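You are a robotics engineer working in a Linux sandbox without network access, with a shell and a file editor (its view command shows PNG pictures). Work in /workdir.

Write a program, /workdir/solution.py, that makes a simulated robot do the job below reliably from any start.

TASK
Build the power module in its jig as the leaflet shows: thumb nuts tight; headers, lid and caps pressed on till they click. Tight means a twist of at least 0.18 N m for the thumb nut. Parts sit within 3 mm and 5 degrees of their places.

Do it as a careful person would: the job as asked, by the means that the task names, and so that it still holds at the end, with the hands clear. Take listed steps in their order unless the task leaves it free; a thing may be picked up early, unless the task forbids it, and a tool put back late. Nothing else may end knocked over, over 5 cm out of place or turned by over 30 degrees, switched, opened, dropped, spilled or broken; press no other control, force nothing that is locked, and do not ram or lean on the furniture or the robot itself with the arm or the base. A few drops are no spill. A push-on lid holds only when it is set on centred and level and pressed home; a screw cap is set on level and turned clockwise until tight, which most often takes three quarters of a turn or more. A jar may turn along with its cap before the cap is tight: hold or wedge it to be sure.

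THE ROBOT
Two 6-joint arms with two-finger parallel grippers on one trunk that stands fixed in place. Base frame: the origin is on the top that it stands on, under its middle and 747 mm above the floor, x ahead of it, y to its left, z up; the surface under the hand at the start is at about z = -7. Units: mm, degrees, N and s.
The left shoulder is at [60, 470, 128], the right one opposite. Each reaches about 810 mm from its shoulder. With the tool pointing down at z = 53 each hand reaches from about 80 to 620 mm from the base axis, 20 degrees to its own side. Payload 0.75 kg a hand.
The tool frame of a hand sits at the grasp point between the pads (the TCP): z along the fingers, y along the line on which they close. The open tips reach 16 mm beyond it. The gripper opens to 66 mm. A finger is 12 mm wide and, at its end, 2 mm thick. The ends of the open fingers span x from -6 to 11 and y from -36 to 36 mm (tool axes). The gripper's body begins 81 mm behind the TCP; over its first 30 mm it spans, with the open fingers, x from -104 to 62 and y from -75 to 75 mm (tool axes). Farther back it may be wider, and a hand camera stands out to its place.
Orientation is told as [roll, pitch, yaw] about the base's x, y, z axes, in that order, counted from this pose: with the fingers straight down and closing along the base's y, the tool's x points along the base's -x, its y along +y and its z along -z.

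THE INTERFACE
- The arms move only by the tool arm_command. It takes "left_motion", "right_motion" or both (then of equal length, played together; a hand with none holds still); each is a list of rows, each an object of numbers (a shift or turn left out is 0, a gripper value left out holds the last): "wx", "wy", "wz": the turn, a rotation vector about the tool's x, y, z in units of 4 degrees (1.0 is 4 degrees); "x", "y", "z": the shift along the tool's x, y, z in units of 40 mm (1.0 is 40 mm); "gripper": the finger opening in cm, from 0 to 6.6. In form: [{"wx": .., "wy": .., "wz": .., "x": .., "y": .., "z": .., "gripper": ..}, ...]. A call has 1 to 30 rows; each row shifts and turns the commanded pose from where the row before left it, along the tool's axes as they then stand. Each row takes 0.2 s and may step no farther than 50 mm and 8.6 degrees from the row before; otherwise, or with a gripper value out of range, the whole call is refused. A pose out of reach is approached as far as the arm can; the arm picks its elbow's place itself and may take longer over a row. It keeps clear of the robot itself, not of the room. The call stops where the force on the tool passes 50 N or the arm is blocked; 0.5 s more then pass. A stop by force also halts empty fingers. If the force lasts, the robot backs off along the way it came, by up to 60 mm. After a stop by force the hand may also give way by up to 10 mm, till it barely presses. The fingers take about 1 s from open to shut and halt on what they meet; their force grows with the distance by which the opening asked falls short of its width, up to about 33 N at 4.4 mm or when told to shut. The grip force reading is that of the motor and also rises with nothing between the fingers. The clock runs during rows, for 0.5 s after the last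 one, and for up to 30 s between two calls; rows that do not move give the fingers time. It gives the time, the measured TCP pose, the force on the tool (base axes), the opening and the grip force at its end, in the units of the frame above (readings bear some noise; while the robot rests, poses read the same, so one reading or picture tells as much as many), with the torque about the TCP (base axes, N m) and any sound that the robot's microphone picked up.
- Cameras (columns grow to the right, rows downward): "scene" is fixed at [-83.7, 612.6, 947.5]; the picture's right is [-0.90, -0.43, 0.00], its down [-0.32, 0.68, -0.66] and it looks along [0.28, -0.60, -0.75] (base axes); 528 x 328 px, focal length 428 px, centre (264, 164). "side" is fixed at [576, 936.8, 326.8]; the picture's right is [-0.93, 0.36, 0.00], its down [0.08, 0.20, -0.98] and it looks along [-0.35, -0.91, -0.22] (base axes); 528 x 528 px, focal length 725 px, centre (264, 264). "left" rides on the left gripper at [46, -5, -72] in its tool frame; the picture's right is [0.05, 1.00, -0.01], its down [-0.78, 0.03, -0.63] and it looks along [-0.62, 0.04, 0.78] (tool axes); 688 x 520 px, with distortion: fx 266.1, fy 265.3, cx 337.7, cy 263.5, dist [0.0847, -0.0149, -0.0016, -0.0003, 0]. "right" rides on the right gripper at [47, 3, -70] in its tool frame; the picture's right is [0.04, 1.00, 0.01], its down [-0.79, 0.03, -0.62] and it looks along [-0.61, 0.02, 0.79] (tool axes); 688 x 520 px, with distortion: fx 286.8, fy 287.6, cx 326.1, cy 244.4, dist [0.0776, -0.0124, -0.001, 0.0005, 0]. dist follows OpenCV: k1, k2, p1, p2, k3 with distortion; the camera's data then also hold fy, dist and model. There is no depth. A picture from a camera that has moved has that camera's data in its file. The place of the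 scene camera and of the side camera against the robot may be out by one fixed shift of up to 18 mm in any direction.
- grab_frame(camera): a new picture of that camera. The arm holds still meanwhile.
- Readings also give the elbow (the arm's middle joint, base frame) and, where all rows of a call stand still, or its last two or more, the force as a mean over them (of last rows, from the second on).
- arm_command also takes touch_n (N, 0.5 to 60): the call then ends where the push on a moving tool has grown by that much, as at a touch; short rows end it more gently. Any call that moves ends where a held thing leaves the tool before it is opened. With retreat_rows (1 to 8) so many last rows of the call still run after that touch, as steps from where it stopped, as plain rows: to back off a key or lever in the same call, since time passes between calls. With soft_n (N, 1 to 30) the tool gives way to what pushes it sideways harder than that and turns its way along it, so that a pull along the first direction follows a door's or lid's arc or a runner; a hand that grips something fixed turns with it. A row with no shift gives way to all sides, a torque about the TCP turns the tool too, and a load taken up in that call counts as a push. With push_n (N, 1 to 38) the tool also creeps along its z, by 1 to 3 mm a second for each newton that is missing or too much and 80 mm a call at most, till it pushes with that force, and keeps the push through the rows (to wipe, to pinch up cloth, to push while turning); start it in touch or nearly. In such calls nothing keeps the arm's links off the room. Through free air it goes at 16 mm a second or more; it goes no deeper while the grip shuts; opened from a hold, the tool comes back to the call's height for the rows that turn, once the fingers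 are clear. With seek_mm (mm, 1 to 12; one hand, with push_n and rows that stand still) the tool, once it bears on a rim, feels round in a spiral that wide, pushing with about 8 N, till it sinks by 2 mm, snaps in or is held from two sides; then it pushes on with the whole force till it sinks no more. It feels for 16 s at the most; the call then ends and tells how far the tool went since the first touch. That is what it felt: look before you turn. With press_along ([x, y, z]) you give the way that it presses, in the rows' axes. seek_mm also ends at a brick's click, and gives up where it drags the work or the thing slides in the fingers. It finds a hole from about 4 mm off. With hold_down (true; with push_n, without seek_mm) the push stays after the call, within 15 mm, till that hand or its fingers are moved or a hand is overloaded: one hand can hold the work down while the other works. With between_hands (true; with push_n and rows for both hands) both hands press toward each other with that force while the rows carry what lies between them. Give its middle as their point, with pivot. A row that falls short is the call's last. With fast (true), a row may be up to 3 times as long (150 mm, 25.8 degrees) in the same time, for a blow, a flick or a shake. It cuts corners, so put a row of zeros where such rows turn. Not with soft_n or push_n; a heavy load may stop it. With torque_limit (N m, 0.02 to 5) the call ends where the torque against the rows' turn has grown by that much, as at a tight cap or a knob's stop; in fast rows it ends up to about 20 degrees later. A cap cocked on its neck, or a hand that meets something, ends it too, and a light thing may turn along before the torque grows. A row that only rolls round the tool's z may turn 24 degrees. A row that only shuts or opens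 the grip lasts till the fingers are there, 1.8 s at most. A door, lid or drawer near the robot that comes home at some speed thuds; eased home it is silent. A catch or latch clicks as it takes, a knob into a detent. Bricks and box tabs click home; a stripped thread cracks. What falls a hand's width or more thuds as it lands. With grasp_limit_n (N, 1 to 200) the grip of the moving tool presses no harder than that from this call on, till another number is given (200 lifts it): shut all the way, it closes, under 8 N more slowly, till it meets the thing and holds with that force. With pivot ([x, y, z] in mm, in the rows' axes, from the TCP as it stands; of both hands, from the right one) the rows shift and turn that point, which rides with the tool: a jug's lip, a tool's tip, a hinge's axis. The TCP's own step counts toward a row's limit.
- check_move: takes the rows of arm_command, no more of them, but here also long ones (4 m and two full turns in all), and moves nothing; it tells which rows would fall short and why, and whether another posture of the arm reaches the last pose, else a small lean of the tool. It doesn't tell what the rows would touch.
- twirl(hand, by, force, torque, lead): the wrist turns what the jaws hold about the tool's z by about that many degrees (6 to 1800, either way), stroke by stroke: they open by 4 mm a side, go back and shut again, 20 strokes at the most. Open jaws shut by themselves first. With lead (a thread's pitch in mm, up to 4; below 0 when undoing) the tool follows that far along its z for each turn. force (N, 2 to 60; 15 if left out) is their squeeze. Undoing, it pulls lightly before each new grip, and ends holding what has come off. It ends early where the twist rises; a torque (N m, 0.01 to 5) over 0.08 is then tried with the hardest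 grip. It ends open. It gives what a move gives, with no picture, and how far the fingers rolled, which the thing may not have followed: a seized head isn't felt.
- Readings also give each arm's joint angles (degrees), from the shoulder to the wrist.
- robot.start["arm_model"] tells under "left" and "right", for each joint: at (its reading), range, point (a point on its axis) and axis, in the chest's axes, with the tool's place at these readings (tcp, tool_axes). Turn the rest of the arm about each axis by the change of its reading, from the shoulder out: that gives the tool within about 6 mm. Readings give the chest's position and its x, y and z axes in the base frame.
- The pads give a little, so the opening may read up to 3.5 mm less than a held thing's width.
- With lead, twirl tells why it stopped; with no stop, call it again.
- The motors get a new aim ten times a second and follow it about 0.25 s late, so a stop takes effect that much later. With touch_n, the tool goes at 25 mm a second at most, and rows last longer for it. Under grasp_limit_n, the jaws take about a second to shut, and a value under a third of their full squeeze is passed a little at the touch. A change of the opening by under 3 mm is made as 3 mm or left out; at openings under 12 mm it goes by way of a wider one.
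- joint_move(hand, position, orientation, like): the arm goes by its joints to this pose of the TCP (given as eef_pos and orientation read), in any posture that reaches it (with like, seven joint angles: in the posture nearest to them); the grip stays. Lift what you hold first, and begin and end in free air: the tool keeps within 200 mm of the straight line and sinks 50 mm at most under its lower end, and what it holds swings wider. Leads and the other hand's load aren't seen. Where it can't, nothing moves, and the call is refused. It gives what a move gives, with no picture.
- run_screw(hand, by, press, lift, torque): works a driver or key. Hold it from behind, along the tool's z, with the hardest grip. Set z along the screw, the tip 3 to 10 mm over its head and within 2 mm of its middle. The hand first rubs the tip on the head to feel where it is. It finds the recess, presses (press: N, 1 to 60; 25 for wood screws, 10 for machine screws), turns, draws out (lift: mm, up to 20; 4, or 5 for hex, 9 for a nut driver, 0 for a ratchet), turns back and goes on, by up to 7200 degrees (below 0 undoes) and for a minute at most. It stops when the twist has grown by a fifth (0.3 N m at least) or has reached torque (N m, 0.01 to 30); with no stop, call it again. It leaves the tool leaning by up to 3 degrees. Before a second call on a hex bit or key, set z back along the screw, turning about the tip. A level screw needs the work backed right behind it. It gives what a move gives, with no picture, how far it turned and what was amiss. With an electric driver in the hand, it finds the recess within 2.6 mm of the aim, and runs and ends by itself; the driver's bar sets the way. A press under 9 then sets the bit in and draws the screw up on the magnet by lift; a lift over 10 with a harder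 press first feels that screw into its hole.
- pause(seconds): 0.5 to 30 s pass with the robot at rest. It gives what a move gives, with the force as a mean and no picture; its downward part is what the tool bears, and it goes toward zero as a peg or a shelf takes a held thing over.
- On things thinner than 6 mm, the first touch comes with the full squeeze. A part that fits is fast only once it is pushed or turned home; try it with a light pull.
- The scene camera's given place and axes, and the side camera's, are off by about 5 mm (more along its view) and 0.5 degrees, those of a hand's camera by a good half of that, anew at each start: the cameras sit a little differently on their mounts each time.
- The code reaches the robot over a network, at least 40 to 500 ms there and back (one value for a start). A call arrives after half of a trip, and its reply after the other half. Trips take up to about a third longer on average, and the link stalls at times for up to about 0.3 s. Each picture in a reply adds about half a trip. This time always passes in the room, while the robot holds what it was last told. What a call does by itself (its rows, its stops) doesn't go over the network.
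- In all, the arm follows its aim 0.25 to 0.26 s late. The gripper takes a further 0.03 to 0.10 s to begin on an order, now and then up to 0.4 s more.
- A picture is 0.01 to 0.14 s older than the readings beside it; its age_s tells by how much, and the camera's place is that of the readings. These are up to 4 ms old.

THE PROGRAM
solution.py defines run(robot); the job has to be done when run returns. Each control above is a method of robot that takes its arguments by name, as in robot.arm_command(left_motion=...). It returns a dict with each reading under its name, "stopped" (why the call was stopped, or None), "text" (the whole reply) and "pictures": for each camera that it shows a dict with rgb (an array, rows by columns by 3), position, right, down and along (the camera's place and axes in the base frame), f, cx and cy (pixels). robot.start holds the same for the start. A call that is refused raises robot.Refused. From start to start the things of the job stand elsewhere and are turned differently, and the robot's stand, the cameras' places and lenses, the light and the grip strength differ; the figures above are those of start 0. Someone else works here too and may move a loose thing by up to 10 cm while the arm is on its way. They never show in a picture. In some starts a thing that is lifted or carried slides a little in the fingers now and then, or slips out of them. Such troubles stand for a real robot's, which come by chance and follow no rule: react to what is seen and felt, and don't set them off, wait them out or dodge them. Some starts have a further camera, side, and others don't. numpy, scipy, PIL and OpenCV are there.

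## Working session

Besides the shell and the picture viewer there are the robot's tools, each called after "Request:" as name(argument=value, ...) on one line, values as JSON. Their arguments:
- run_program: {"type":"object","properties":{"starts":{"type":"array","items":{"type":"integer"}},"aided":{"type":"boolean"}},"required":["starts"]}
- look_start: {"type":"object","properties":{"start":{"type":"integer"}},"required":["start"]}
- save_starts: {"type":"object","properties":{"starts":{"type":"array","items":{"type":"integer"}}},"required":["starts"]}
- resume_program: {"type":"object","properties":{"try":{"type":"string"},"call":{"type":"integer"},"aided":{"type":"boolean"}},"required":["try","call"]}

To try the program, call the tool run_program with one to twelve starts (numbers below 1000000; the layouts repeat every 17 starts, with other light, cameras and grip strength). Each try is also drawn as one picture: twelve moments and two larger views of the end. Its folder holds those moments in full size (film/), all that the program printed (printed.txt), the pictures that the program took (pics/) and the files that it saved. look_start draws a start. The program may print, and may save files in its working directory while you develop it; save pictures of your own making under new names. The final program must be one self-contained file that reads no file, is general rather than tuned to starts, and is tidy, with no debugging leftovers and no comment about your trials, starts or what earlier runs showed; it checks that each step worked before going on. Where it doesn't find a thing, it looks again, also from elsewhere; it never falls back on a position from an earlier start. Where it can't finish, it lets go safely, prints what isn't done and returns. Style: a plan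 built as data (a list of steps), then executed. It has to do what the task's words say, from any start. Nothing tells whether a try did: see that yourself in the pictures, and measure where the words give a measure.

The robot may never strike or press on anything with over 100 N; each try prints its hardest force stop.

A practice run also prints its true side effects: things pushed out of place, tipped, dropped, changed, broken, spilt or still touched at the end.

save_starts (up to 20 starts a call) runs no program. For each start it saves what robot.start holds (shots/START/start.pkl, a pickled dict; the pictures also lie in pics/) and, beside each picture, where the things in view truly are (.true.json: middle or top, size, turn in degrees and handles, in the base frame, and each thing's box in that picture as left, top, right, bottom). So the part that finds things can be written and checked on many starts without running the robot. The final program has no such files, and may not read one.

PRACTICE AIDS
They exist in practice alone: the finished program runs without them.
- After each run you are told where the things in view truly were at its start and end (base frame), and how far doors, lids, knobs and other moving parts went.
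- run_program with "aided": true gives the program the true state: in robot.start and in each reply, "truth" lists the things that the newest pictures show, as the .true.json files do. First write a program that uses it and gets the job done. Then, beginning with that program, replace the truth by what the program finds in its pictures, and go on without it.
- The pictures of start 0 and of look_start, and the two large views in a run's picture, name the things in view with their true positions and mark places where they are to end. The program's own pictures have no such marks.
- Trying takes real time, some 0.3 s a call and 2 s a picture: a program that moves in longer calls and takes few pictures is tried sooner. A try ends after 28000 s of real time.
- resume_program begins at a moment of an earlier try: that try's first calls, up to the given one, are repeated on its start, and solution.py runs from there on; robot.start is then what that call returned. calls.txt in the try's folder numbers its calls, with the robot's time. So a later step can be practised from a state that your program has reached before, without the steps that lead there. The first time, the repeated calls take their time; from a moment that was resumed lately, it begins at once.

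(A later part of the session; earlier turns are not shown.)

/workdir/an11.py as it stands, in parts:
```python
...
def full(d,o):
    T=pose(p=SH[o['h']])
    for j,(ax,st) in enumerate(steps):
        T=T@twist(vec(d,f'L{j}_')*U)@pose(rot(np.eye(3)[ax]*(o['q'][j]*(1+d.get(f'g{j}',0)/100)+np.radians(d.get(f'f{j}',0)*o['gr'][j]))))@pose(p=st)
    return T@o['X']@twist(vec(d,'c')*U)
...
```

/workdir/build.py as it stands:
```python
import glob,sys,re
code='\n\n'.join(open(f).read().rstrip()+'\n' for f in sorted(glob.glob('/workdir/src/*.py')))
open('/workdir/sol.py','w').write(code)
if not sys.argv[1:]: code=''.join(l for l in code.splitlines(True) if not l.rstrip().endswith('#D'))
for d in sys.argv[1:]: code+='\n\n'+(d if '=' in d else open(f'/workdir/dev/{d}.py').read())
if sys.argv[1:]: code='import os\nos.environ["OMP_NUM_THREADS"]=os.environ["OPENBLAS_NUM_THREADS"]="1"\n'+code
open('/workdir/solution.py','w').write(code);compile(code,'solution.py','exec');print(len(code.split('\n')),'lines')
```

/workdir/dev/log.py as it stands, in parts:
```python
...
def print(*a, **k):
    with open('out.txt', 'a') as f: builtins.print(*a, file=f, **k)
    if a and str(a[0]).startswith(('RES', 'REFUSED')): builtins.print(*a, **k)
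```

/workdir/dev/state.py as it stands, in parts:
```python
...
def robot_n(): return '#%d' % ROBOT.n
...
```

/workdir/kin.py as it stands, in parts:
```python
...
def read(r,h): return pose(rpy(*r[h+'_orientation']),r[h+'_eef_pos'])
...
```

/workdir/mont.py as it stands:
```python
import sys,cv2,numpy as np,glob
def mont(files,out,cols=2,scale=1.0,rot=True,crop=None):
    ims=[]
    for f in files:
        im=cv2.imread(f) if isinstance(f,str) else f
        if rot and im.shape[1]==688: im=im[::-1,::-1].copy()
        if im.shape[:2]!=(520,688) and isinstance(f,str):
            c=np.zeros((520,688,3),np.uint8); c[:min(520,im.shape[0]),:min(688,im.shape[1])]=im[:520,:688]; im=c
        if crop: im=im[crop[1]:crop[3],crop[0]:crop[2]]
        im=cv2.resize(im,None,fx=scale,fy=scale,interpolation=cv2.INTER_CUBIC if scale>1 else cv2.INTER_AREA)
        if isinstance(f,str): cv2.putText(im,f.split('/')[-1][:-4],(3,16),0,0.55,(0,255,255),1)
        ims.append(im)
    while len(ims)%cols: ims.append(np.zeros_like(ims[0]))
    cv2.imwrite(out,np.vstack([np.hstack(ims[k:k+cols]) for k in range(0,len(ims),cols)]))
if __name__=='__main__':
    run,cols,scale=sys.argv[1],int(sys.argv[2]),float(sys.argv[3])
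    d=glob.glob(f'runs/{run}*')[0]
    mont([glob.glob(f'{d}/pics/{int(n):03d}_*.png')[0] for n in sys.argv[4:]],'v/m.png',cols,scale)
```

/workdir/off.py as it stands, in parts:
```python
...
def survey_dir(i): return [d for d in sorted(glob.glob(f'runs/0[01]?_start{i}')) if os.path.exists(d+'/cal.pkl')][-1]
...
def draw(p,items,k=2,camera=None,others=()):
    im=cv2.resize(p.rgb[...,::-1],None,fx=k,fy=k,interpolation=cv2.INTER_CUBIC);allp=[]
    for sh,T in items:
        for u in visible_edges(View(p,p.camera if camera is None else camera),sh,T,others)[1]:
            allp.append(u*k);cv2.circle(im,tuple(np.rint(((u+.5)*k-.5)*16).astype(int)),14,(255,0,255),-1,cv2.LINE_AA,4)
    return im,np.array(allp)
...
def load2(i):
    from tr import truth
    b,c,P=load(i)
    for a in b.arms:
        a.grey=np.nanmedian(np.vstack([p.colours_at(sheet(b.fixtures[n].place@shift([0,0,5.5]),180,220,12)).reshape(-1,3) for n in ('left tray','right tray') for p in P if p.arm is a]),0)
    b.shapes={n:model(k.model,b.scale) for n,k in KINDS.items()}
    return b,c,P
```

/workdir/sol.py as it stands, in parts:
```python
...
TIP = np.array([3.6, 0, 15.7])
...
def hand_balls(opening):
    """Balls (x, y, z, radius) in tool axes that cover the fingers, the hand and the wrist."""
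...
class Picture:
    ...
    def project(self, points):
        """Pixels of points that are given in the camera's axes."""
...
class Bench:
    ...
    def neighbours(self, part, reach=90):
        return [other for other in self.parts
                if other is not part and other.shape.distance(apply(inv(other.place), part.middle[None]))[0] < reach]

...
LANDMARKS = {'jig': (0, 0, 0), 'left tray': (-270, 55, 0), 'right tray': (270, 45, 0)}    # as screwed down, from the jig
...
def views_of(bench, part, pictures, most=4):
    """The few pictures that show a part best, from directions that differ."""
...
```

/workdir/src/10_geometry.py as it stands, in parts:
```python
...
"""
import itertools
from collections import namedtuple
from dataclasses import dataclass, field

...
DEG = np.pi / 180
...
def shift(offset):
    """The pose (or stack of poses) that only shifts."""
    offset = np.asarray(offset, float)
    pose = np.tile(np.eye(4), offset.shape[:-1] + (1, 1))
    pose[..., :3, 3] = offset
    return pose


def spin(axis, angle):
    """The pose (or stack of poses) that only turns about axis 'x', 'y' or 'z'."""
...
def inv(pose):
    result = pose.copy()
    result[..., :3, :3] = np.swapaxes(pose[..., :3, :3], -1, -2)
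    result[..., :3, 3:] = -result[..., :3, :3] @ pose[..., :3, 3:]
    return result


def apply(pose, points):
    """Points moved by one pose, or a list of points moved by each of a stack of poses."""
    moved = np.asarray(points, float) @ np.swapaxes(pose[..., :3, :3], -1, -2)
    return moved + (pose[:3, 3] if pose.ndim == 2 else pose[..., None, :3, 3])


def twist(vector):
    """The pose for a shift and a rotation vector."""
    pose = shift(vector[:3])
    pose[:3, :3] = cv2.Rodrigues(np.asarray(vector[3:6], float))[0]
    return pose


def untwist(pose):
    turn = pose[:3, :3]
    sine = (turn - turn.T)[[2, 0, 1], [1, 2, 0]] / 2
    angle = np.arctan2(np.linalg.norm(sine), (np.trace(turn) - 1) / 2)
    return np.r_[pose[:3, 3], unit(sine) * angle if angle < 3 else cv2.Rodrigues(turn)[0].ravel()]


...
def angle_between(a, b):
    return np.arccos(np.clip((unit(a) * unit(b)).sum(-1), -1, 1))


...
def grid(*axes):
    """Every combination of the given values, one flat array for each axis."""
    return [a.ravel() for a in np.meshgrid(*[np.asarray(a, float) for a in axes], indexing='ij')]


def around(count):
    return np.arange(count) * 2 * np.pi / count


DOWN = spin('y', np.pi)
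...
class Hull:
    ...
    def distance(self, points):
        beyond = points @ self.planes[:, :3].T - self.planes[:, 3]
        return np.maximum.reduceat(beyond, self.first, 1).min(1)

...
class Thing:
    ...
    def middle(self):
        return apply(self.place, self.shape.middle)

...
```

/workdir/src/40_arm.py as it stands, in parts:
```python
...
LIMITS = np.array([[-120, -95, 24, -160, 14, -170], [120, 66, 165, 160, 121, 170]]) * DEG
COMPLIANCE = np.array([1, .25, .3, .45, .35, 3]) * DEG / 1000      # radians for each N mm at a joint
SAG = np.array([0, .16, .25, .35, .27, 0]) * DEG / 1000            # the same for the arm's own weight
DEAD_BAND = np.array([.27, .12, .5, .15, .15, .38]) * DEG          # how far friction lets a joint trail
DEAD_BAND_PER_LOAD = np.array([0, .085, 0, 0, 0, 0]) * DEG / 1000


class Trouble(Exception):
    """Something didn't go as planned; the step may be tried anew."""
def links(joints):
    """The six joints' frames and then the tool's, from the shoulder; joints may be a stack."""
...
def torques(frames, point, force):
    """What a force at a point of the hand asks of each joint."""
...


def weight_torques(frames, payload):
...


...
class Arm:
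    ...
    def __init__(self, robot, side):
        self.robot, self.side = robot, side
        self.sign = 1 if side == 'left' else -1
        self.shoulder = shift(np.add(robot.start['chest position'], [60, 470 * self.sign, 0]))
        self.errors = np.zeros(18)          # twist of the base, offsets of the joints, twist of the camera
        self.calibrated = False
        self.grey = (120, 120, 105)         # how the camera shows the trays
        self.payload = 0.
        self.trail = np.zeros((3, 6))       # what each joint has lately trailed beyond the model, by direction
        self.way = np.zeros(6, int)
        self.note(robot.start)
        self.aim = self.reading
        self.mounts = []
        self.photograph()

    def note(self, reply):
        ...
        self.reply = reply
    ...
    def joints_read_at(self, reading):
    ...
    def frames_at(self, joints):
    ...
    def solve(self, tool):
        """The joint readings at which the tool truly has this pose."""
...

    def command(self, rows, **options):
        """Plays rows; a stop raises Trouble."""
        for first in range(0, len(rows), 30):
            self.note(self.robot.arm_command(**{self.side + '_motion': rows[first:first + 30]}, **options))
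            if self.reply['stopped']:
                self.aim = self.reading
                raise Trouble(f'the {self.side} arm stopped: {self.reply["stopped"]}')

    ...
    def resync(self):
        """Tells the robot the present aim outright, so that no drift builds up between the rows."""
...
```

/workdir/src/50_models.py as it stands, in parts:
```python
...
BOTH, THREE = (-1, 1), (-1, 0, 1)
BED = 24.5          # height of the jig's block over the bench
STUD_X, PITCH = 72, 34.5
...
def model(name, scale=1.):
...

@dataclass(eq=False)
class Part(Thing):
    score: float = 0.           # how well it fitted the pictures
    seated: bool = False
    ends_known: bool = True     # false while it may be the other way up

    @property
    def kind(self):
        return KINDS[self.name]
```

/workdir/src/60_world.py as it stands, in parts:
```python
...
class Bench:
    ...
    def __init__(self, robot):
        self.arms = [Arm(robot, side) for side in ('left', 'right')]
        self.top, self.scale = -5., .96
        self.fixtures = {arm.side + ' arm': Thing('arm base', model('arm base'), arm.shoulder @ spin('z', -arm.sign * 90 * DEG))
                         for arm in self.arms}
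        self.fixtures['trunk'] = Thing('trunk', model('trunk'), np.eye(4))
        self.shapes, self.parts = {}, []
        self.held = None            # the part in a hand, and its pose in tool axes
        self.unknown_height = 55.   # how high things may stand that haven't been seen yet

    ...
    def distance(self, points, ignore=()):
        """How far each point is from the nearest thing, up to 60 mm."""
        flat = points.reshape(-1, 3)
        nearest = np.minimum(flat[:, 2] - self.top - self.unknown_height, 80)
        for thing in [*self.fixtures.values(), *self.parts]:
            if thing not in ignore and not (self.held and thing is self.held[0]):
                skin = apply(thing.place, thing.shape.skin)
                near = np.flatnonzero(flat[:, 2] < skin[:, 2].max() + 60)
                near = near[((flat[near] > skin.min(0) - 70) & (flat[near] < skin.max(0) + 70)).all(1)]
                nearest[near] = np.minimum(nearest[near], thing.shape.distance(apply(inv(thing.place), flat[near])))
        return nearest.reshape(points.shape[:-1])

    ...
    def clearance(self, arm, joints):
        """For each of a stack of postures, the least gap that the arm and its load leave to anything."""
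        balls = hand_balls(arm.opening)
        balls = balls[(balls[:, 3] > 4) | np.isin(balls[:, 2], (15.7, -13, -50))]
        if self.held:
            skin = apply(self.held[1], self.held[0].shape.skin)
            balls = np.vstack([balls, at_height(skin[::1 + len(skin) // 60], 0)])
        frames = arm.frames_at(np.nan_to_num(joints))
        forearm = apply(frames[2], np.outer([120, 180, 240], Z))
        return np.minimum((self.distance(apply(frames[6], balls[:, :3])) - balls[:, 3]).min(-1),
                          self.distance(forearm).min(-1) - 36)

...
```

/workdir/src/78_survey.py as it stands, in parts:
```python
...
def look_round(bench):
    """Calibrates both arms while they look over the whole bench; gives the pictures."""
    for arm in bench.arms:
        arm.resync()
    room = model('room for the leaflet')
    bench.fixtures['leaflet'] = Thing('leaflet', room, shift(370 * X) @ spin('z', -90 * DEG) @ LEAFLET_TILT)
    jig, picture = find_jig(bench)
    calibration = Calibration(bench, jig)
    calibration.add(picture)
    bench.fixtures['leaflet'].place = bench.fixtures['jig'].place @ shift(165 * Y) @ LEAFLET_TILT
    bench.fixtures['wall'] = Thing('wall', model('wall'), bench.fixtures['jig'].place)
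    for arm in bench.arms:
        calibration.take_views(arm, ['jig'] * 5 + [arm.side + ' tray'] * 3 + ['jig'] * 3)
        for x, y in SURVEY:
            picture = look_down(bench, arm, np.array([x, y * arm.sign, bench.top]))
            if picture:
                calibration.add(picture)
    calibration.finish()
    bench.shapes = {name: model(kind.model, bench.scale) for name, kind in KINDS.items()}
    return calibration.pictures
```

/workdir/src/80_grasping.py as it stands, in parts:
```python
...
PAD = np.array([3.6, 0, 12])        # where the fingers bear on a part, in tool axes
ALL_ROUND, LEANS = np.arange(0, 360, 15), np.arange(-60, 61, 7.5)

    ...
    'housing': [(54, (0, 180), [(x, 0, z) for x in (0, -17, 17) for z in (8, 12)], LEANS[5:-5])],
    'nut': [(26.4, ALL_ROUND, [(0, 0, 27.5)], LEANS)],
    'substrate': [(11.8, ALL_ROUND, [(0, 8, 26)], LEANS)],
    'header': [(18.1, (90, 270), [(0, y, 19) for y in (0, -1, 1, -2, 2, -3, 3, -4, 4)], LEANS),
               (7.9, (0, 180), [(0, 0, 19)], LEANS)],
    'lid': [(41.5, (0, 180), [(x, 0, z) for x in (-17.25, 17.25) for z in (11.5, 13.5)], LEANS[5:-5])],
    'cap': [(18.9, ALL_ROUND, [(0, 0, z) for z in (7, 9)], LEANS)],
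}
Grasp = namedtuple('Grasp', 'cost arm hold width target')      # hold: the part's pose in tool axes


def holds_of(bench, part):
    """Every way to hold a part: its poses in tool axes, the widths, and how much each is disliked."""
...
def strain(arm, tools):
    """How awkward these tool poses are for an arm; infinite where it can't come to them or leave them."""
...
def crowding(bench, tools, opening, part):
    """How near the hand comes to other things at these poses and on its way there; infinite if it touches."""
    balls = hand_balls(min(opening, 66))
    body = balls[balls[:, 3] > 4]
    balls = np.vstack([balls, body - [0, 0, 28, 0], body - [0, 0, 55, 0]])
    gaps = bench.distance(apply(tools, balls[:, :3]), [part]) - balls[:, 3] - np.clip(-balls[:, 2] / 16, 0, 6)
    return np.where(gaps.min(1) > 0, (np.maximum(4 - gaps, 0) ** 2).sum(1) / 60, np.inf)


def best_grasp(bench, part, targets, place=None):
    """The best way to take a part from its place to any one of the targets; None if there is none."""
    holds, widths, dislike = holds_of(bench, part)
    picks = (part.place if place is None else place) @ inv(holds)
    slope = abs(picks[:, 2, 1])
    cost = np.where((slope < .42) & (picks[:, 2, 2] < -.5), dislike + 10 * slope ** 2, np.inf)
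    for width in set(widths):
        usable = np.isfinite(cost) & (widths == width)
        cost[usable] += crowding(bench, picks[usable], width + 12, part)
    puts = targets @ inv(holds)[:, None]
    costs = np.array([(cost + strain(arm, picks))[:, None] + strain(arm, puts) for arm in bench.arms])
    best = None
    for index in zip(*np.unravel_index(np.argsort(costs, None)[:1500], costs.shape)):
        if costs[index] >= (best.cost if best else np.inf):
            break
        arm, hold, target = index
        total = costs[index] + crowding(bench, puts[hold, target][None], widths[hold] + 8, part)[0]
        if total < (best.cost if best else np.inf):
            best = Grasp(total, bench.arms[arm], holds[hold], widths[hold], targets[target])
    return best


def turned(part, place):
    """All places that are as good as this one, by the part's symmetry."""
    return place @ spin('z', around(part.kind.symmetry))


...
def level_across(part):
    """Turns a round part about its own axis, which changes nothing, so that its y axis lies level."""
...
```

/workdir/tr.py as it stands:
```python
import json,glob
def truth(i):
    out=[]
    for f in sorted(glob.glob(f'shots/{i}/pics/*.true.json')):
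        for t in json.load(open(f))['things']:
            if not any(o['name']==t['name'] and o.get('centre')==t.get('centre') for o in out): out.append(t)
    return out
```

Request:
save_starts(starts=[100,101,102,103,104,105,106,107,108,109,110,111,112,113,114,115,116,117,118,119])

```text
shots/100: start.pkl, pics/000_scene.true.json, pics/000_right.true.json, pics/000_left.true.json, pics/000_side.true.json
shots/101: start.pkl, pics/000_scene.true.json, pics/000_right.true.json, pics/000_left.true.json, pics/000_side.true.json
shots/102: start.pkl, pics/000_scene.true.json, pics/000_right.true.json, pics/000_left.true.json, pics/000_side.true.json
shots/103: start.pkl, pics/000_scene.true.json, pics/000_right.true.json, pics/000_left.true.json, pics/000_side.true.json
shots/104: start.pkl, pics/000_scene.true.json, pics/000_right.true.json, pics/000_left.true.json, pics/000_side.true.json
shots/105: start.pkl, pics/000_scene.true.json, pics/000_right.true.json, pics/000_left.true.json, pics/000_side.true.json
shots/106: start.pkl, pics/000_scene.true.json, pics/000_right.true.json, pics/000_left.true.json, pics/000_side.true.json
shots/107: start.pkl, pics/000_scene.true.json, pics/000_right.true.json, pics/000_left.true.json, pics/000_side.true.json
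shots/108: start.pkl, pics/000_scene.true.json, pics/000_right.true.json, pics/000_left.true.json, pics/000_side.true.json
shots/109: start.pkl, pics/000_scene.true.json, pics/000_right.true.json, pics/000_left.true.json, pics/000_side.true.json
shots/110: start.pkl, pics/000_scene.true.json, pics/000_right.true.json, pics/000_left.true.json, pics/000_side.true.json
shots/111: start.pkl, pics/000_scene.true.json, pics/000_right.true.json, pics/000_left.true.json, pics/000_side.true.json
shots/112: start.pkl, pics/000_scene.true.json, pics/000_right.true.json, pics/000_left.true.json, pics/000_side.true.json
shots/113: start.pkl, pics/000_scene.true.json, pics/000_right.true.json, pics/000_left.true.json, pics/000_side.true.json
shots/114: start.pkl, pics/000_scene.true.json, pics/000_right.true.json, pics/000_left.true.json, pics/000_side.true.json
shots/115: start.pkl, pics/000_scene.true.json, pics/000_right.true.json, pics/000_left.true.json, pics/000_side.true.json
shots/116: start.pkl, pics/000_scene.true.json, pics/000_right.true.json, pics/000_left.true.json, pics/000_side.true.json
shots/117: start.pkl, pics/000_scene.true.json, pics/000_right.true.json, pics/000_left.true.json, pics/000_side.true.json
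shots/118: start.pkl, pics/000_scene.true.json, pics/000_right.true.json, pics/000_left.true.json, pics/000_side.true.json
shots/119: start.pkl, pics/000_scene.true.json, pics/000_right.true.json, pics/000_left.true.json, pics/000_side.true.json
```

```bash
cd /workdir; python3 - <<'E'
from tr import truth
import os,collections
C=collections.defaultdict(list)
for i in range(100,120):
    for t in truth(i): C[t['name'].split()[-1]].append((t['tilt'],i))
for k,v in C.items(): print(k,sorted(collections.Counter(5*round(a/5) for a,_ in v).items()))
print([i for a,i in C['cap'] if a>30])
for i in (0,102,119,9,111): print(i,[(t['name'].split()[0 if 'header' in t['name'] else -1][:3],*map(int,t['centre'][:2]),int(t['yaw'])) for t in truth(i)][:14])
E
```

```text
plate [(0, 20)]
housing [(0, 7), (5, 9), (10, 3), (15, 1)]
substrate [(0, 54), (10, 4), (15, 2)]
nut [(90, 40)]
header [(70, 2), (75, 1), (90, 56), (105, 1)]
lid [(0, 12), (5, 8)]
cap [(0, 59), (90, 1)]
leaflet [(0, 18)]
[111]
0 [('pla', 313, 196, -92), ('hou', 199, 226, 133), ('sub', 437, -349, 180), ('sub', 300, -266, -151), ('sub', 194, -455, -128), ('nut', 427, -471, -18), ('nut', 386, -217, -141), ('blu', 40, -145, 38), ('gre', 306, -328, 152), ('yel', 0, -193, 30), ('lid', 448, 82, -96), ('cap', 59, -305, -160), ('cap', 163, -97, -75), ('cap', 75, -53, -23)]
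102 [('pla', 313, 196, -92), ('hou', 198, 227, 133), ('sub', 437, -349, 180), ('sub', 300, -266, -151), ('sub', 195, -455, -128), ('nut', 427, -470, -18), ('nut', 387, -217, -141), ('blu', 40, -145, 38), ('gre', 306, -328, 152), ('yel', 0, -193, 30), ('lid', 448, 82, -96), ('cap', 59, -305, -160), ('cap', 163, -97, -75), ('cap', 75, -53, -23)]
119 [('pla', 313, 196, -92), ('hou', 198, 227, 133), ('sub', 437, -349, 180), ('sub', 300, -266, -151), ('sub', 194, -454, -127), ('nut', 427, -470, -18), ('nut', 387, -217, -141), ('blu', 40, -145, 38), ('gre', 306, -328, 152), ('yel', 0, -193, 30), ('lid', 448, 82, -96), ('cap', 59, -305, -160), ('cap', 163, -97, -75), ('cap', 75, -53, -23)]
9 [('pla', 191, 296, -69), ('hou', 416, -7, -107), ('sub', 329, -297, -171), ('sub', 260, -196, -36), ('sub', 325, -232, 62), ('nut', 407, 121, 49), ('nut', 248, -332, 72), ('blu', 477, -108, -3), ('gre', 519, -179, 163), ('yel', 136, -244, -32), ('lid', 116, 88, 153), ('cap', 213, -190, -76), ('cap', 411, -284, -22), ('cap', 445, -320, -21)]
111 [('pla', 191, 296, -69), ('hou', 416, -7, -107), ('sub', 329, -297, -171), ('sub', 260, -196, -36), ('sub', 325, -232, 62), ('nut', 407, 121, 49), ('nut', 248, -332, 72), ('blu', 477, -108, -3), ('gre', 519, -179, 163), ('yel', 136, -244, -32), ('lid', 116, 88, 153), ('cap', 217, -200, -81), ('cap', 411, -284, -22), ('cap', 445, -320, -21)]
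```

```bash
cd /workdir; python3 - <<'E'
s=open('src/40_arm.py').read()
i=s.index('    def command(self')
s=s[:i]+'''    def aim_for(self, joints, way=0):
        """The joint angles to ask for, past these by what the joints will sag and trail when they come this way."""
        load = weight_torques(links(joints), self.payload)
        return joints - SAG * load + way * (DEAD_BAND + DEAD_BAND_PER_LOAD * abs(load)) + self.trail[way, range(6)]

    def call(self, control, **arguments):
        """Works one of the robot's controls; a stop raises Trouble."""
        self.note(getattr(self.robot, control)(**arguments))
        if self.reply['stopped']:
            self.aim = self.shoulder @ links(self.aim_for(self.joints))[-1]
            raise Trouble(f'the {self.side} arm stopped: {self.reply["stopped"]}')

    def command(self, rows, **options):
        for first in range(0, len(rows), 30):
            self.call('arm_command', **{self.side + '_motion': rows[first:first + 30]}, **options)

    def send(self, aims, rest=1):
        """Asks for these joint angles one after the other, then rests for so many rows."""
        rows = []
        if np.isnan(aims).any():
            raise Trouble(f'a pose is out of the {self.side} arm\\'s reach')
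        for aim in self.shoulder @ links(np.array(aims))[-1]:
            step = untwist(inv(self.aim) @ aim)
            count = int(max(np.linalg.norm(step[:3]) / 49, np.linalg.norm(step[3:]) / (8.5 * DEG))) + 1
            for k in range(count):
                row = untwist(inv(twist(step * k / count)) @ twist(step * (k + 1) / count))
                rows.append(dict(zip(('x', 'y', 'z', 'wx', 'wy', 'wz'), map(float, row / np.repeat([40, 4 * DEG], 3)))))
            self.aim = aim
        self.command(rows + [STILL] * rest)

    def follow(self, path, rest=1):
        """Moves through these joint angles."""
        aims, reached, way = [], self.joints, np.zeros(6, int)
        for joints in path:
            moving = abs(joints - reached) > np.array([.03, .05, .08, .1, .12, .15]) * DEG
            way = np.where(moving, np.where(joints > reached, 1, -1), way)
            reached = np.where(moving, joints, reached)
            aims.append(self.aim_for(joints, way))
        self.send(aims, rest)

    def line(self, *tools, step=10., rest=1):
        """Moves the tool in straight lines through these true poses, by so many mm a row."""
        path, here = [], self.tool
        for tool in tools:
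            move = untwist(inv(here) @ tool)
            count = int(max(np.linalg.norm(move[:3]) / step, np.linalg.norm(move[3:]) / (5 * DEG))) + 1
            path += [here @ twist(move * (k + 1) / count) for k in range(count)]
            here = tool
        self.follow(self.solve(np.array(path)), rest)

    def jump(self, joints, way=0):
        """A short move by the joints, which is truer than rows and ends any drift between them."""
        aim = self.shoulder @ links(self.aim_for(joints, way))[-1]
        if np.isnan(aim).any():
            raise Trouble(f'a pose is out of the {self.side} arm\\'s reach')
        turn = aim @ DOWN
        angles = np.arctan2(turn[2, 1], turn[2, 2]), -np.arcsin(turn[2, 0]), np.arctan2(turn[1, 0], turn[0, 0])
        try:
            self.call('joint_move', hand=self.side, position=aim[:3, 3].tolist(), orientation=np.degrees(angles).tolist(),
                      like=list(self.reply[self.side + '_joint angles']))
            self.aim = aim
        except self.robot.Refused:
            self.send([self.aim_for(joints, way)])

    def relax(self):
        """Stays in place and stops pushing."""
        self.jump(self.joints)

    def come_down(self, tool, point, tolerance, tries=4):
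        """Lowers the tool onto a pose in free air, anew if need be, until a point of it lands within tolerance.

        Every joint comes from the same side each time, so that its friction is alike and can be learnt.
        """
        goal = self.solve(tool)
        back = self.solve(shift(9 * Z) @ tool) - goal
        way = np.where(back * [0, 1, 1, 1, 1, 0] < 0, 1, -1)
        back = -way * np.maximum(abs(back), np.array([.3, .3, .5, .4, .4, .6]) * DEG)
        for attempt in range(tries):
            self.jump(goal + back, -way if attempt else np.where(goal + back > self.joints, 1, -1))
            self.jump(goal, way)
            miss = apply(self.tool, point) - apply(tool, point)
            print('    down', robot_n(), miss, (self.joints - goal) / DEG)  #D
            self.trail[way, range(6)] += (.6 if attempt else .85) * np.clip(goal - self.joints, -.5 * DEG, .5 * DEG)
            self.trail = np.clip(self.trail, -.7 * DEG, .7 * DEG)
            if np.linalg.norm(miss * [1, 1, .6]) < tolerance * (1 + attempt / 6):
                break

    def bear_down(self, travel=0., force=0.):
        """Aims so many mm lower than before, and beyond that by what it takes to press this much harder."""
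        frames = self.frames_at(self.joints)
        change = self.solve(shift(-travel * Z) @ frames[6]) - self.joints
        change += COMPLIANCE * torques(frames, apply(frames[6], TIP), -force * Z)
        rows = int(max(abs(travel) / 3, abs(force) / 4)) + 1
        self.send(self.joints_read_at(self.aim) + np.outer(np.linspace(0, 1, rows + 1)[1:], change))

    def feel_round(self, reach):
        """Lets what the hand holds feel for the way down into its seat."""
        with contextlib.suppress(Trouble):
            self.command([STILL] * 2, push_n=8, seek_mm=reach, press_along=(-self.tool[2, :3]).tolist())
        self.relax()

    def grip(self, opening, **options):
        self.command([{'gripper': float(np.clip(opening, 0, 66)) / 10}], **options)
'''
s=s.replace("        self.way = np.zeros(6, int)\n        self.note(robot.start)","        self.note(robot.start)")
s=s.replace("DEG / 1000\n\n\nclass Trouble","DEG / 1000\nSTILL = {'x': 0.}\n\n\nclass Trouble")
open('src/40_arm.py','w').write(s)
s=open('src/10_geometry.py').read().replace('import itertools','import contextlib\nimport itertools').replace('dataclass, field','dataclass');open('src/10_geometry.py','w').write(s)
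s=open('src/78_survey.py').read().replace('arm.resync()','arm.relax()');open('src/78_survey.py','w').write(s)
s=open('src/60_world.py').read()
s=s.replace("self.held[0].shape","self.held.part.shape").replace("self.held[1]","self.held.hold").replace("self.held[0]","self.held.part").replace("# the part in a hand, and its pose in tool axes","# the grasp, while a hand holds a part")
open('src/60_world.py','w').write(s)

s=open('src/80_grasping.py').read()
s=s.replace('''Grasp = namedtuple('Grasp', 'cost arm hold width target')      # hold: the part's pose in tool axes
''','''REGRASP_COST = 4        # how much awkwardness it is worth to save setting a part down on the way


@dataclass(eq=False)
class Grasp:
    part: Part
    arm: Arm
    hold: np.ndarray        # the part's pose in tool axes
    width: float
    origin: np.ndarray      # the place that the part is taken from
    target: np.ndarray      # the place that it is taken to
    final: bool             # false if it is only set down there for a better grasp
    cost: float
''')
i,j=s.index('def best_grasp'),s.index('def turned')
s=s[:i]+'''def free_spots(bench, part, count=12):
    """Level spots that are clear of everything and easy to reach."""
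    radius = np.linalg.norm(part.shape.high - part.shape.low) / 2 + 8
    reach, angle = grid(np.linspace(0, radius, 4), around(16))
    spots = np.c_[tuple(grid(np.arange(100, 480, 25), np.arange(-450, 451, 25), bench.top + np.array([0, 5.4])))]
    discs = spots[:, None] + np.c_[reach * np.cos(angle), reach * np.sin(angle), 0 * angle]
    borne = bench.distance(discs - Z, bench.parts).max(1) < 0
    clear = np.min([bench.distance(discs + height * Z, [part]).min(1) for height in (2, 12)], 0) > 1
    spots = spots[borne & clear]
    awkward = np.hypot(spots[:, 0] - 300, abs(spots[:, 1]) - 170) - 8 * bench.distance(spots + 45 * Z, [part])
    chosen = []
    for spot in spots[np.argsort(awkward)]:
        if len(chosen) < count and all(np.linalg.norm(spot - other) > 70 for other in chosen):
            chosen.append(spot)
    return chosen


def stopovers(bench, part):
    """Places where a part can be set down for a new grasp."""
    rests = [rest for rest in part.kind.rests if abs(rest[2, :3]).max() > .999]
    for spot, rest in itertools.product(free_spots(bench, part), rests):
        turns = spin('z', around(12)[:12 // part.kind.symmetry if abs(rest[2, 2]) > .99 else 12])
        height = -apply(rest, part.shape.skin - part.shape.middle)[:, 2].min()
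        yield from shift(spot + height * Z) @ turns @ rest @ shift(-part.shape.middle)


def cheapest_way(bench, part, targets, between=()):
    """The first grasp on the best way of a part to any of the targets, over any places between; None if there is none."""
    holds, widths, dislike = holds_of(bench, part)
    places, to_tool = [part.place, *targets, *between], inv(holds)
    costs = np.full((len(places), 2, len(holds)), np.inf)
    for cost, place in zip(costs, places):
        tools = place @ to_tool
        usable = (abs(tools[:, 2, 1]) < .42) & (tools[:, 2, 2] < -.49)
        cost[:, usable] = [strain(arm, tools[usable]) + 10 * tools[usable, 2, 1] ** 2 for arm in bench.arms]
    links_, is_target = costs.reshape(len(places), -1), np.isin(np.arange(len(places)) - 1, range(len(targets)))
    carry = REGRASP_COST + np.tile(dislike, 2) + part.failures * np.random.default_rng(part.failures).exponential(3, 2 * len(holds))
    checked = set()
    while True:
        to_go = np.where(is_target, 0, np.inf)
        for _ in range(3):
            onward = links_ + to_go[:, None]
            totals = links_ + carry + onward.min(0)
            to_go = np.where(is_target, 0, totals.min(1))
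        if np.isinf(to_go[0]):
            return None
        way = [0]
        while not is_target[way[-1]]:
            way.append(onward[:, totals[way[-1]].argmin()].argmin())
        if checked.issuperset(way):
            arm, hold = divmod(totals[0].argmin(), len(holds))
            return Grasp(part, bench.arms[arm], holds[hold], widths[hold], part.place, places[way[1]], len(way) == 2, to_go[0])
        for index, width in itertools.product(set(way) - checked, set(widths)):
            usable = np.isfinite(costs[index]).any(0) & (widths == width)
            opening = width + (8 if is_target[index] else 12)
            costs[index][:, usable] += crowding(bench, places[index] @ to_tool[usable], opening, part)
        checked.update(way)


def choose_grasp(bench, part, place):
    """How to take a part on its way to a place: straight there if that is easy, else over a stopover."""
    level_across(part)
    direct = cheapest_way(bench, part, turned(part, place))
    if direct and direct.cost < 2.5 * REGRASP_COST:
        return direct
    return cheapest_way(bench, part, turned(part, place), stopovers(bench, part))


'''+s[j:]
s=s.replace("return np.where(gaps.min(1) > 0,","return np.where((gaps > 0).all(1),")
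open('src/80_grasping.py','w').write(s)
s=open('src/50_models.py').read()
s=s.replace("    ends_known: bool = True     # false while it may be the other way up\n","    ends_known: bool = False    # true once it is sure which end is its top\n    failures: int = 0           # how often it could not be brought to its seat\n")
open('src/50_models.py','w').write(s)
E
cat > a7.py <<'E'
from off import *
def seats(b):
    s=b.scale;J=b.fixtures['jig'].place;f=lambda x,y,z:J@shift(np.array([x,y,z+BED])*s)
    return [('plate',f(0,0,0),0),('housing',f(0,0,4),0)]+[('nut',f(k*72,0,10),0) for k in BOTH]+[('substrate',f(k*PITCH,6.5,4),0) for k in THREE]+[(n+' header',f(k*PITCH,-20.4,12),0) for k,n in zip(THREE,('blue','green','yellow'))]+[('lid',f(0,6.3,12),12)]+[('cap',f(k*PITCH,14.5,28),0) for k in THREE]
if __name__=='__main__':
  for i in map(int,sys.argv[1:]):
    b,c,P=load2(i);L,leaf=pickle.load(open(survey_dir(i)+'/parts.pkl','rb'));b.parts=[Part(n,b.shapes[n],T) for n,T in L];b.fixtures['leaflet']=Thing('leaflet',model('leaflet'),leaf);b.unknown_height=0;o=[];t0=time.time()
    for n,S,h in seats(b):
        C=[p for p in b.parts if p.name==n and not p.seated]
        if not C: continue
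        p=C[0];txt=n[:3]
        for k in range(4):
            g=choose_grasp(b,p,shift(h*Z)@S)
            if not g: txt+=' NONE %s'%p.middle.round();break
            a,t=p.place@inv(g.hold),g.target@inv(g.hold)
            txt+=' %s%.0f:%d/%d%s'%(g.arm.side[0],g.cost-4,angle_between(a[:3,2],-Z)/DEG+.5,angle_between(t[:3,2],-Z)/DEG+.5,'' if g.final else 'U' if g.target[2,2]>.9 else 'H' if g.target[2,2]<-.9 else 'L' if abs(g.target[2,1])>.9 else 'E')
            p.place=g.target
            if g.final: break
        if k or not g or g.cost>8: o.append(txt)
        p.place=S;p.seated=True
    print(i,'%.1fs'%(time.time()-t0),' | '.join(o))
E
python3 build.py log state t2; python3 a7.py 0 1 2 3 4 5 6 7 8 9 10 12 13
```

```text
1607 lines
0 11.5s nut r8:47/45 | nut NONE [ 390. -217.    4.] | blu NONE [  43. -146.   -4.] | gre NONE [ 311. -328.    3.] | yel r17:38/53U r0:0/0
1 7.3s nut r7:46/45 | nut r11:34/60 | blu NONE [431. -43.  -5.] | gre r12:37/53U r0:0/0 | yel r12:44/45U r0:0/0
2 5.7s nut l8:29/60 | nut r7:38/53 | blu NONE [448. -87.   5.] | gre NONE [173.  41.   1.] | yel r12:45/45U r0:0/0
3 8.1s nut r8:33/60 | nut r9:33/60 | blu r12:44/45U r0:0/0 | gre r13:52/38 | yel r5:39/30
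4 13.7s nut NONE [  87. -279.   11.] | nut r7:38/53 | blu NONE [119. -62.   2.] | gre r15:30/60U r0:0/0 | yel r13:30/60U r0:0/0
5 8.0s nut r7:45/45 | nut r8:40/53 | blu r12:37/53U r0:0/0 | gre NONE [220. -91.   1.] | yel NONE [ 500. -219.    7.]
6 10.9s nut r8:40/53 | nut r7:46/45 | blu r17:46/45U r0:0/0 | gre r13:40/53U r0:0/0 | yel r12:52/38
7 8.4s nut r6:44/45 | nut l8:53/38 | blu NONE [207.  28.  -3.] | gre NONE [289. -90.  -2.] | yel r11:48/45
8 5.8s nut r9:33/60 | nut r7:45/45 | blu r13:37/53U l1:15/15 | gre r8:45/45 | yel r12:38/53U r0:0/0
9 10.3s nut r10:33/60 | nut l7:37/53 | blu r13:44/45U r0:8/8 | gre NONE [ 516. -181.   -5.] | yel NONE [ 132. -245.   -4.] | cap r7:43/45
10 9.7s nut r9:34/60 | nut l7:38/53 | blu l9:45/45 | gre r9:37/53 | yel r8:52/38
12 4.6s nut r7:45/45 | nut r8:46/45 | blu r8:45/45 | gre r7:45/45 | yel NONE [482. -20.  -4.]
13 5.4s nut l7:38/53 | nut r6:45/45 | blu NONE [ 372. -285.    5.] | gre r8:45/45 | yel l12:46/45U l0:0/0
```

```bash
cd /workdir; python3 - <<'E'
s=open('src/80_grasping.py').read()
s=s.replace("ALL_ROUND, LEANS = np.arange(0, 360, 15), np.arange(-60, 61, 7.5)","ALL_ROUND, LEANS, ASIDE = np.arange(0, 360, 15), np.arange(-60, 61, 7.5), np.outer(BOTH, np.arange(75, 136, 15)).ravel()")
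s=s.replace("[(0, 0, 27.5)], LEANS)]","[(0, 0, 27.5)], [*LEANS, *ASIDE])]")
s=s.replace("[(0, 8, 26)], LEANS)]","[(0, 8, 26)], [*LEANS, *ASIDE])]")
s=s.replace("(7.9, (0, 180), [(0, 0, 19)], LEANS)],","(18.1, (90, 270), [(0, y, 13) for y in (0, -1.5, 1.5, -3, 3)], ASIDE),\n               (7.9, (0, 180), [(0, 0, 19)], LEANS), (7.9, (0, 180), [(0, 0, 13)], ASIDE)],")
s=s.replace("[(0, 0, z) for z in (7, 9)], LEANS)],","[(0, 0, z) for z in (7, 9)], LEANS), (18.9, ALL_ROUND, [(0, 0, 6)], ASIDE)],")
open('src/80_grasping.py','w').write(s)
E
python3 build.py log state t2; python3 a7.py 0 1 2 4 5 7 9 12 13
```

```text
1608 lines
0 20.6s nut r8:47/45 | nut NONE [ 390. -217.    4.] | blu r18:2/0L r12:45/45U r0:0/0 | gre NONE [ 311. -328.    3.] | yel r17:38/53U r0:0/0
1 11.9s nut r7:46/45 | nut r11:34/60 | blu r18:1/0L r12:45/45U r0:0/0 | gre r12:37/53U r0:0/0 | yel r12:44/45U r0:0/0
2 15.7s nut l8:29/60 | nut r7:38/53 | blu l21:37/15L l12:45/45U l0:0/0 | gre l14:0/0L l9:53/38 | yel r12:45/45U r0:0/0
4 24.2s nut r29:44/45H r18:45/45L r6:45/45 | nut r7:38/53 | blu r18:1/0L r12:45/45U r0:0/0 | gre r15:30/60U r0:0/0 | yel r13:30/60U r0:0/0
5 10.9s nut r7:45/45 | nut r8:40/53 | blu r12:37/53U r0:0/0 | gre NONE [220. -91.   1.] | yel r14:11/15L r8:45/45
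7 13.6s nut r6:44/45 | nut l8:53/38 | blu r14:1/0L r8:53/38 | gre r13:0/0L r8:45/45 | yel r11:48/45
9 17.0s nut r10:33/60 | nut l7:37/53 | blu r13:44/45U r0:8/8 | gre r18:1/0L r12:45/45U r0:0/0 | yel r14:1/0L r9:53/38 | cap r7:43/45
12 7.1s nut r7:45/45 | nut r8:46/45 | blu r8:45/45 | gre r7:45/45 | yel r16:18/15L r8:45/45
13 7.3s nut l7:38/53 | nut r6:45/45 | blu r13:4/0L l8:38/53 | gre r8:45/45 | yel l12:46/45U l0:0/0
```

```bash
cd /workdir; cat > a15.py <<'E'
from off import *
ims=[]
for i,x in ((0,(390,-217,4)),(0,(311,-328,3)),(5,(220,-91,1)),(4,(87,-279,11))):
    b,c,P=load2(i);L,leaf=pickle.load(open(survey_dir(i)+'/parts.pkl','rb'));b.parts=[Part(n,b.shapes[n],T) for n,T in L]
    p=min(b.parts,key=lambda p:np.linalg.norm(p.middle-x));print(i,p.name,p.place[:3].round(2).tolist(),[(q.name,q.middle.round()) for q in b.neighbours(p,40)], apply(inv(b.fixtures['right tray'].place),p.middle))
    for v in views_of(b,p,P,3):
        im=draw(v.picture,[(t.shape,t.place) for t in b.parts+[b.fixtures[n] for n in LANDMARKS]],4)[0];cc=v.picture.project(apply(inv(v.camera),p.middle))*4
        ims.append(cv2.getRectSubPix(im,(400,400),tuple(cc))[::-1,::-1].copy())
mont(ims,'v/m.png',6,.65,False)
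E
python3 a15.py
```

```text
0 nut [[-0.63, 0.0, 0.78, 377.51], [0.78, 0.0, 0.63, -227.32], [-0.0, 1.0, -0.01, 4.35]] [] [-161.11  120.44   11.49]
0 green header [[-0.88, 0.0, 0.47, 304.73], [0.47, -0.01, 0.88, -338.64], [0.01, 1.0, 0.01, 2.64]] [] [-34.31  70.29  10.12]
5 green header [[0.93, 0.0, 0.36, 215.69], [0.36, 0.01, -0.93, -79.28], [-0.01, 1.0, 0.01, 1.34]] [] [-208.57 -110.34    3.8 ]
4 nut [[0.96, -0.0, -0.29, 91.47], [-0.29, -0.02, -0.96, -263.03], [-0.0, 1.0, -0.02, 11.64]] [] [ -10.43 -231.48   12.25]
```

View /workdir/v/m.png

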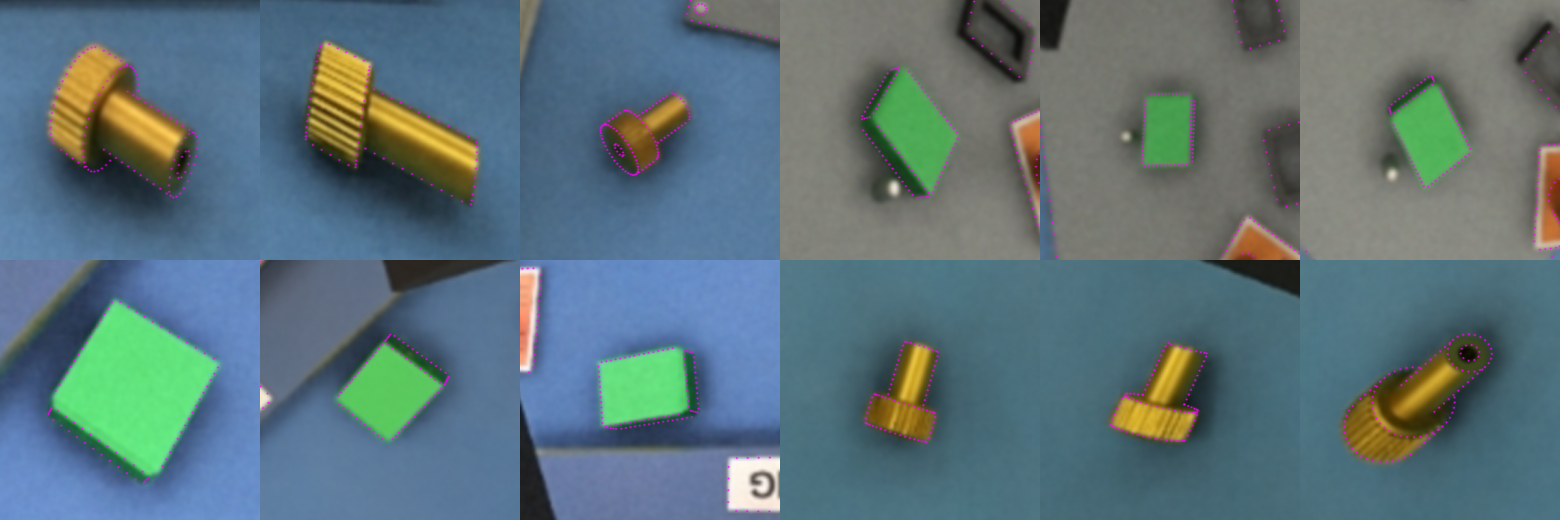

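```bash
cd /workdir; cat > a15.py <<'E'
from off import *
for i,x in ((0,(390,-217,4)),(0,(311,-328,3)),(5,(220,-91,1)),(4,(87,-279,11))):
    b,c,P=load2(i);L,leaf=pickle.load(open(survey_dir(i)+'/parts.pkl','rb'));b.parts=[Part(n,b.shapes[n],T) for n,T in L];b.fixtures['leaflet']=Thing('leaflet',model('leaflet'),leaf);b.unknown_height=0
    p=min(b.parts,key=lambda p:np.linalg.norm(p.middle-x));level_across(p);H,W,D=holds_of(b,p);T=p.place@inv(H);ok=(abs(T[:,2,1])<.05)&(T[:,2,2]<-.85)&(D<2.1);print(i,p.name,apply(inv(leaf),p.middle),p.middle[2]-b.top)
    for t,w in list(zip(T[ok],W[ok]))[:12]:
        B=hand_balls(w+12);pts=apply(t,B[:,:3]);g=b.distance(pts,[p])-B[:,3]-np.clip(-B[:,2]/16,0,6);k=g.argmin()
        who=min([*b.fixtures.items()],key=lambda f:f[1].shape.distance(apply(inv(f[1].place),pts[k][None]))[0])[0]
        print('  z',t[:3,2],'x',t[:3,0],'strain',np.array([strain(a,t) for a in b.arms]),'gap %.1f'%g[k],B[k],who)
E
python3 a15.py
```

```text
0 nut [149.18 -25.46  56.1 ] 11.622408561171476
  z [-0.39 -0.32 -0.86] x [ 0.67  0.54 -0.51] strain [inf inf] gap -7.6 [ 11.  64. -85.  19.] leaflet
  z [-0.21 -0.17 -0.96] x [ 0.75  0.61 -0.27] strain [inf inf] gap 6.7 [  8.5  -18.77  15.7    0.  ] leaflet
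  z [-0.01 -0.   -1.  ] x [ 0.78  0.63 -0.01] strain [inf inf] gap 7.8 [  8.5  -18.77  15.7    0.  ] leaflet
  z [ 0.2   0.16 -0.97] x [0.75 0.61 0.25] strain [inf inf] gap 6.7 [ -1.2  -18.77  15.7    0.  ] leaflet
  z [ 0.38  0.31 -0.87] x [0.68 0.55 0.49] strain [inf inf] gap 6.0 [ -1.2  -18.77  15.7    0.  ] leaflet
  z [-0.39 -0.32 -0.86] x [-0.67 -0.54  0.51] strain [ inf 3.78] gap -35.8 [ -97.  -11. -111.   19.] leaflet
  z [-0.21 -0.17 -0.96] x [-0.75 -0.61  0.27] strain [ inf 0.38] gap -7.1 [ -97.  -11. -111.   19.] leaflet
  z [-0.01 -0.   -1.  ] x [-0.78 -0.63  0.01] strain [inf  0.] gap 7.8 [-1.2  18.77 15.7   0.  ] leaflet
  z [ 0.2   0.16 -0.97] x [-0.75 -0.61 -0.25] strain [ inf 0.34] gap 6.7 [ 8.5  18.77 15.7   0.  ] leaflet
  z [ 0.38  0.31 -0.87] x [-0.68 -0.55 -0.49] strain [inf inf] gap 5.9 [ 8.5  18.77 15.7   0.  ] leaflet
0 green header [274.04 -54.12 102.89] 10.123266607678609
  z [-0.24 -0.43 -0.87] x [ 0.4   0.77 -0.49] strain [ inf 2.76] gap -1.0 [ 3.65 14.82 15.7   0.  ] right tray
  z [-0.24 -0.43 -0.87] x [ 0.4   0.77 -0.49] strain [ inf 2.77] gap -1.9 [ 8.5  16.52 15.7   0.  ] right tray
  z [-0.24 -0.43 -0.87] x [ 0.4   0.77 -0.49] strain [ inf 2.75] gap -1.0 [ 3.65 14.82 15.7   0.  ] right tray
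  z [-0.24 -0.43 -0.87] x [ 0.4   0.77 -0.49] strain [ inf 2.78] gap -2.5 [  8.5  -14.82  15.7    0.  ] right tray
  z [-0.24 -0.43 -0.87] x [ 0.4   0.77 -0.49] strain [ inf 2.74] gap -1.1 [ 3.65 14.82 15.7   0.  ] right tray
  z [-0.24 -0.43 -0.87] x [ 0.4   0.77 -0.49] strain [ inf 2.79] gap -1.9 [  8.5  -16.52  15.7    0.  ] right tray
  z [-0.24 -0.43 -0.87] x [ 0.4   0.77 -0.49] strain [ inf 2.73] gap -1.1 [ 3.65 14.82 15.7   0.  ] right tray
  z [-0.24 -0.43 -0.87] x [ 0.4   0.77 -0.49] strain [inf 2.8] gap -2.4 [ 3.65 16.52 15.7   0.  ] right tray
  z [-0.24 -0.43 -0.87] x [ 0.4   0.77 -0.49] strain [ inf 2.72] gap -1.1 [ 3.65 14.82 15.7   0.  ] right tray
  z [-0.24 -0.43 -0.87] x [-0.4  -0.77  0.49] strain [ inf 1.38] gap -2.0 [-19.35  36.22 -30.     2.  ] right tray
  z [-0.24 -0.43 -0.87] x [-0.4  -0.77  0.49] strain [ inf 1.38] gap -2.0 [-19.35  36.22 -30.     2.  ] right tray
  z [-0.24 -0.43 -0.87] x [-0.4  -0.77  0.49] strain [ inf 1.38] gap -2.0 [-19.35  36.22 -30.     2.  ] right tray
5 green header [  85.71 -145.03  254.33] 3.795593586917489
  z [-0.19  0.46 -0.87] x [ 0.31 -0.81 -0.49] strain [ inf 1.41] gap -4.0 [ 10.12 -20.14   8.     0.  ] jig
  z [-0.19  0.46 -0.87] x [ 0.31 -0.81 -0.49] strain [ inf 1.41] gap -3.8 [ 10.96 -21.87   4.     0.  ] jig
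  z [-0.19  0.46 -0.87] x [ 0.31 -0.81 -0.49] strain [ inf 1.41] gap -4.5 [ 10.12 -20.14   8.     0.  ] jig
  z [-0.19  0.46 -0.87] x [ 0.31 -0.81 -0.49] strain [ inf 1.41] gap -4.8 [ 10.96 -21.87   4.     0.  ] jig
  z [-0.19  0.46 -0.87] x [ 0.31 -0.81 -0.49] strain [ inf 1.41] gap -3.9 [ 10.12 -20.14   8.     0.  ] jig
  z [-0.19  0.46 -0.87] x [ 0.31 -0.81 -0.49] strain [ inf 1.41] gap -4.9 [  8.5  -16.81  15.7    0.  ] jig
  z [-0.19  0.46 -0.87] x [ 0.31 -0.81 -0.49] strain [ inf 1.41] gap -2.9 [ 10.12 -20.14   8.     0.  ] jig
  z [-0.19  0.46 -0.87] x [ 0.31 -0.81 -0.49] strain [ inf 1.41] gap -5.9 [  8.5  -16.81  15.7    0.  ] jig
  z [-0.19  0.46 -0.87] x [ 0.31 -0.81 -0.49] strain [ inf 1.41] gap -2.4 [  9.28 -18.41  12.     0.  ] jig
  z [-0.19  0.46 -0.87] x [-0.31  0.81  0.49] strain [ inf 1.41] gap -3.9 [-5.89 21.87  4.    0.  ] jig
  z [-0.19  0.46 -0.87] x [-0.31  0.81  0.49] strain [ inf 1.41] gap -4.9 [-5.89 21.87  4.    0.  ] jig
  z [-0.19  0.46 -0.87] x [-0.31  0.81  0.49] strain [ inf 1.41] gap -4.3 [-4.29 20.14  8.    0.  ] jig
4 nut [ 293.82 -176.92  319.84] 12.375991706614696
  z [ 0.15  0.49 -0.86] x [-0.25 -0.82 -0.51] strain [inf inf] gap -18.2 [   0.    0. -165.   42.] right arm
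  z [ 0.08  0.26 -0.96] x [-0.28 -0.92 -0.27] strain [ inf 5.16] gap 7.3 [  8.5  -18.64  15.7    0.  ] right arm
  z [ 0.    0.02 -1.  ] x [-0.29 -0.96 -0.02] strain [ inf 0.85] gap 8.4 [  8.5  -18.64  15.7    0.  ] right arm
  z [-0.07 -0.23 -0.97] x [-0.28 -0.93  0.24] strain [ inf 0.32] gap 7.4 [ -1.2  -18.64  15.7    0.  ] right arm
  z [-0.14 -0.47 -0.87] x [-0.25 -0.84  0.49] strain [ inf 1.35] gap 6.6 [ -1.2  -18.64  15.7    0.  ] right arm
  z [ 0.15  0.49 -0.86] x [0.25 0.82 0.51] strain [inf inf] gap -57.4 [ -97.   11. -111.   19.] right arm
  z [ 0.08  0.26 -0.96] x [0.28 0.92 0.27] strain [inf inf] gap -39.2 [ -97.   11. -111.   19.] right arm
  z [ 0.    0.02 -1.  ] x [0.29 0.96 0.02] strain [inf inf] gap -12.5 [ -97.   11. -111.   19.] right arm
  z [-0.07 -0.23 -0.97] x [ 0.28  0.93 -0.24] strain [inf inf] gap 7.4 [ 8.5  18.64 15.7   0.  ] right arm
  z [-0.14 -0.47 -0.87] x [ 0.25  0.84 -0.49] strain [inf inf] gap 6.6 [ 8.5  18.64 15.7   0.  ] right arm
```

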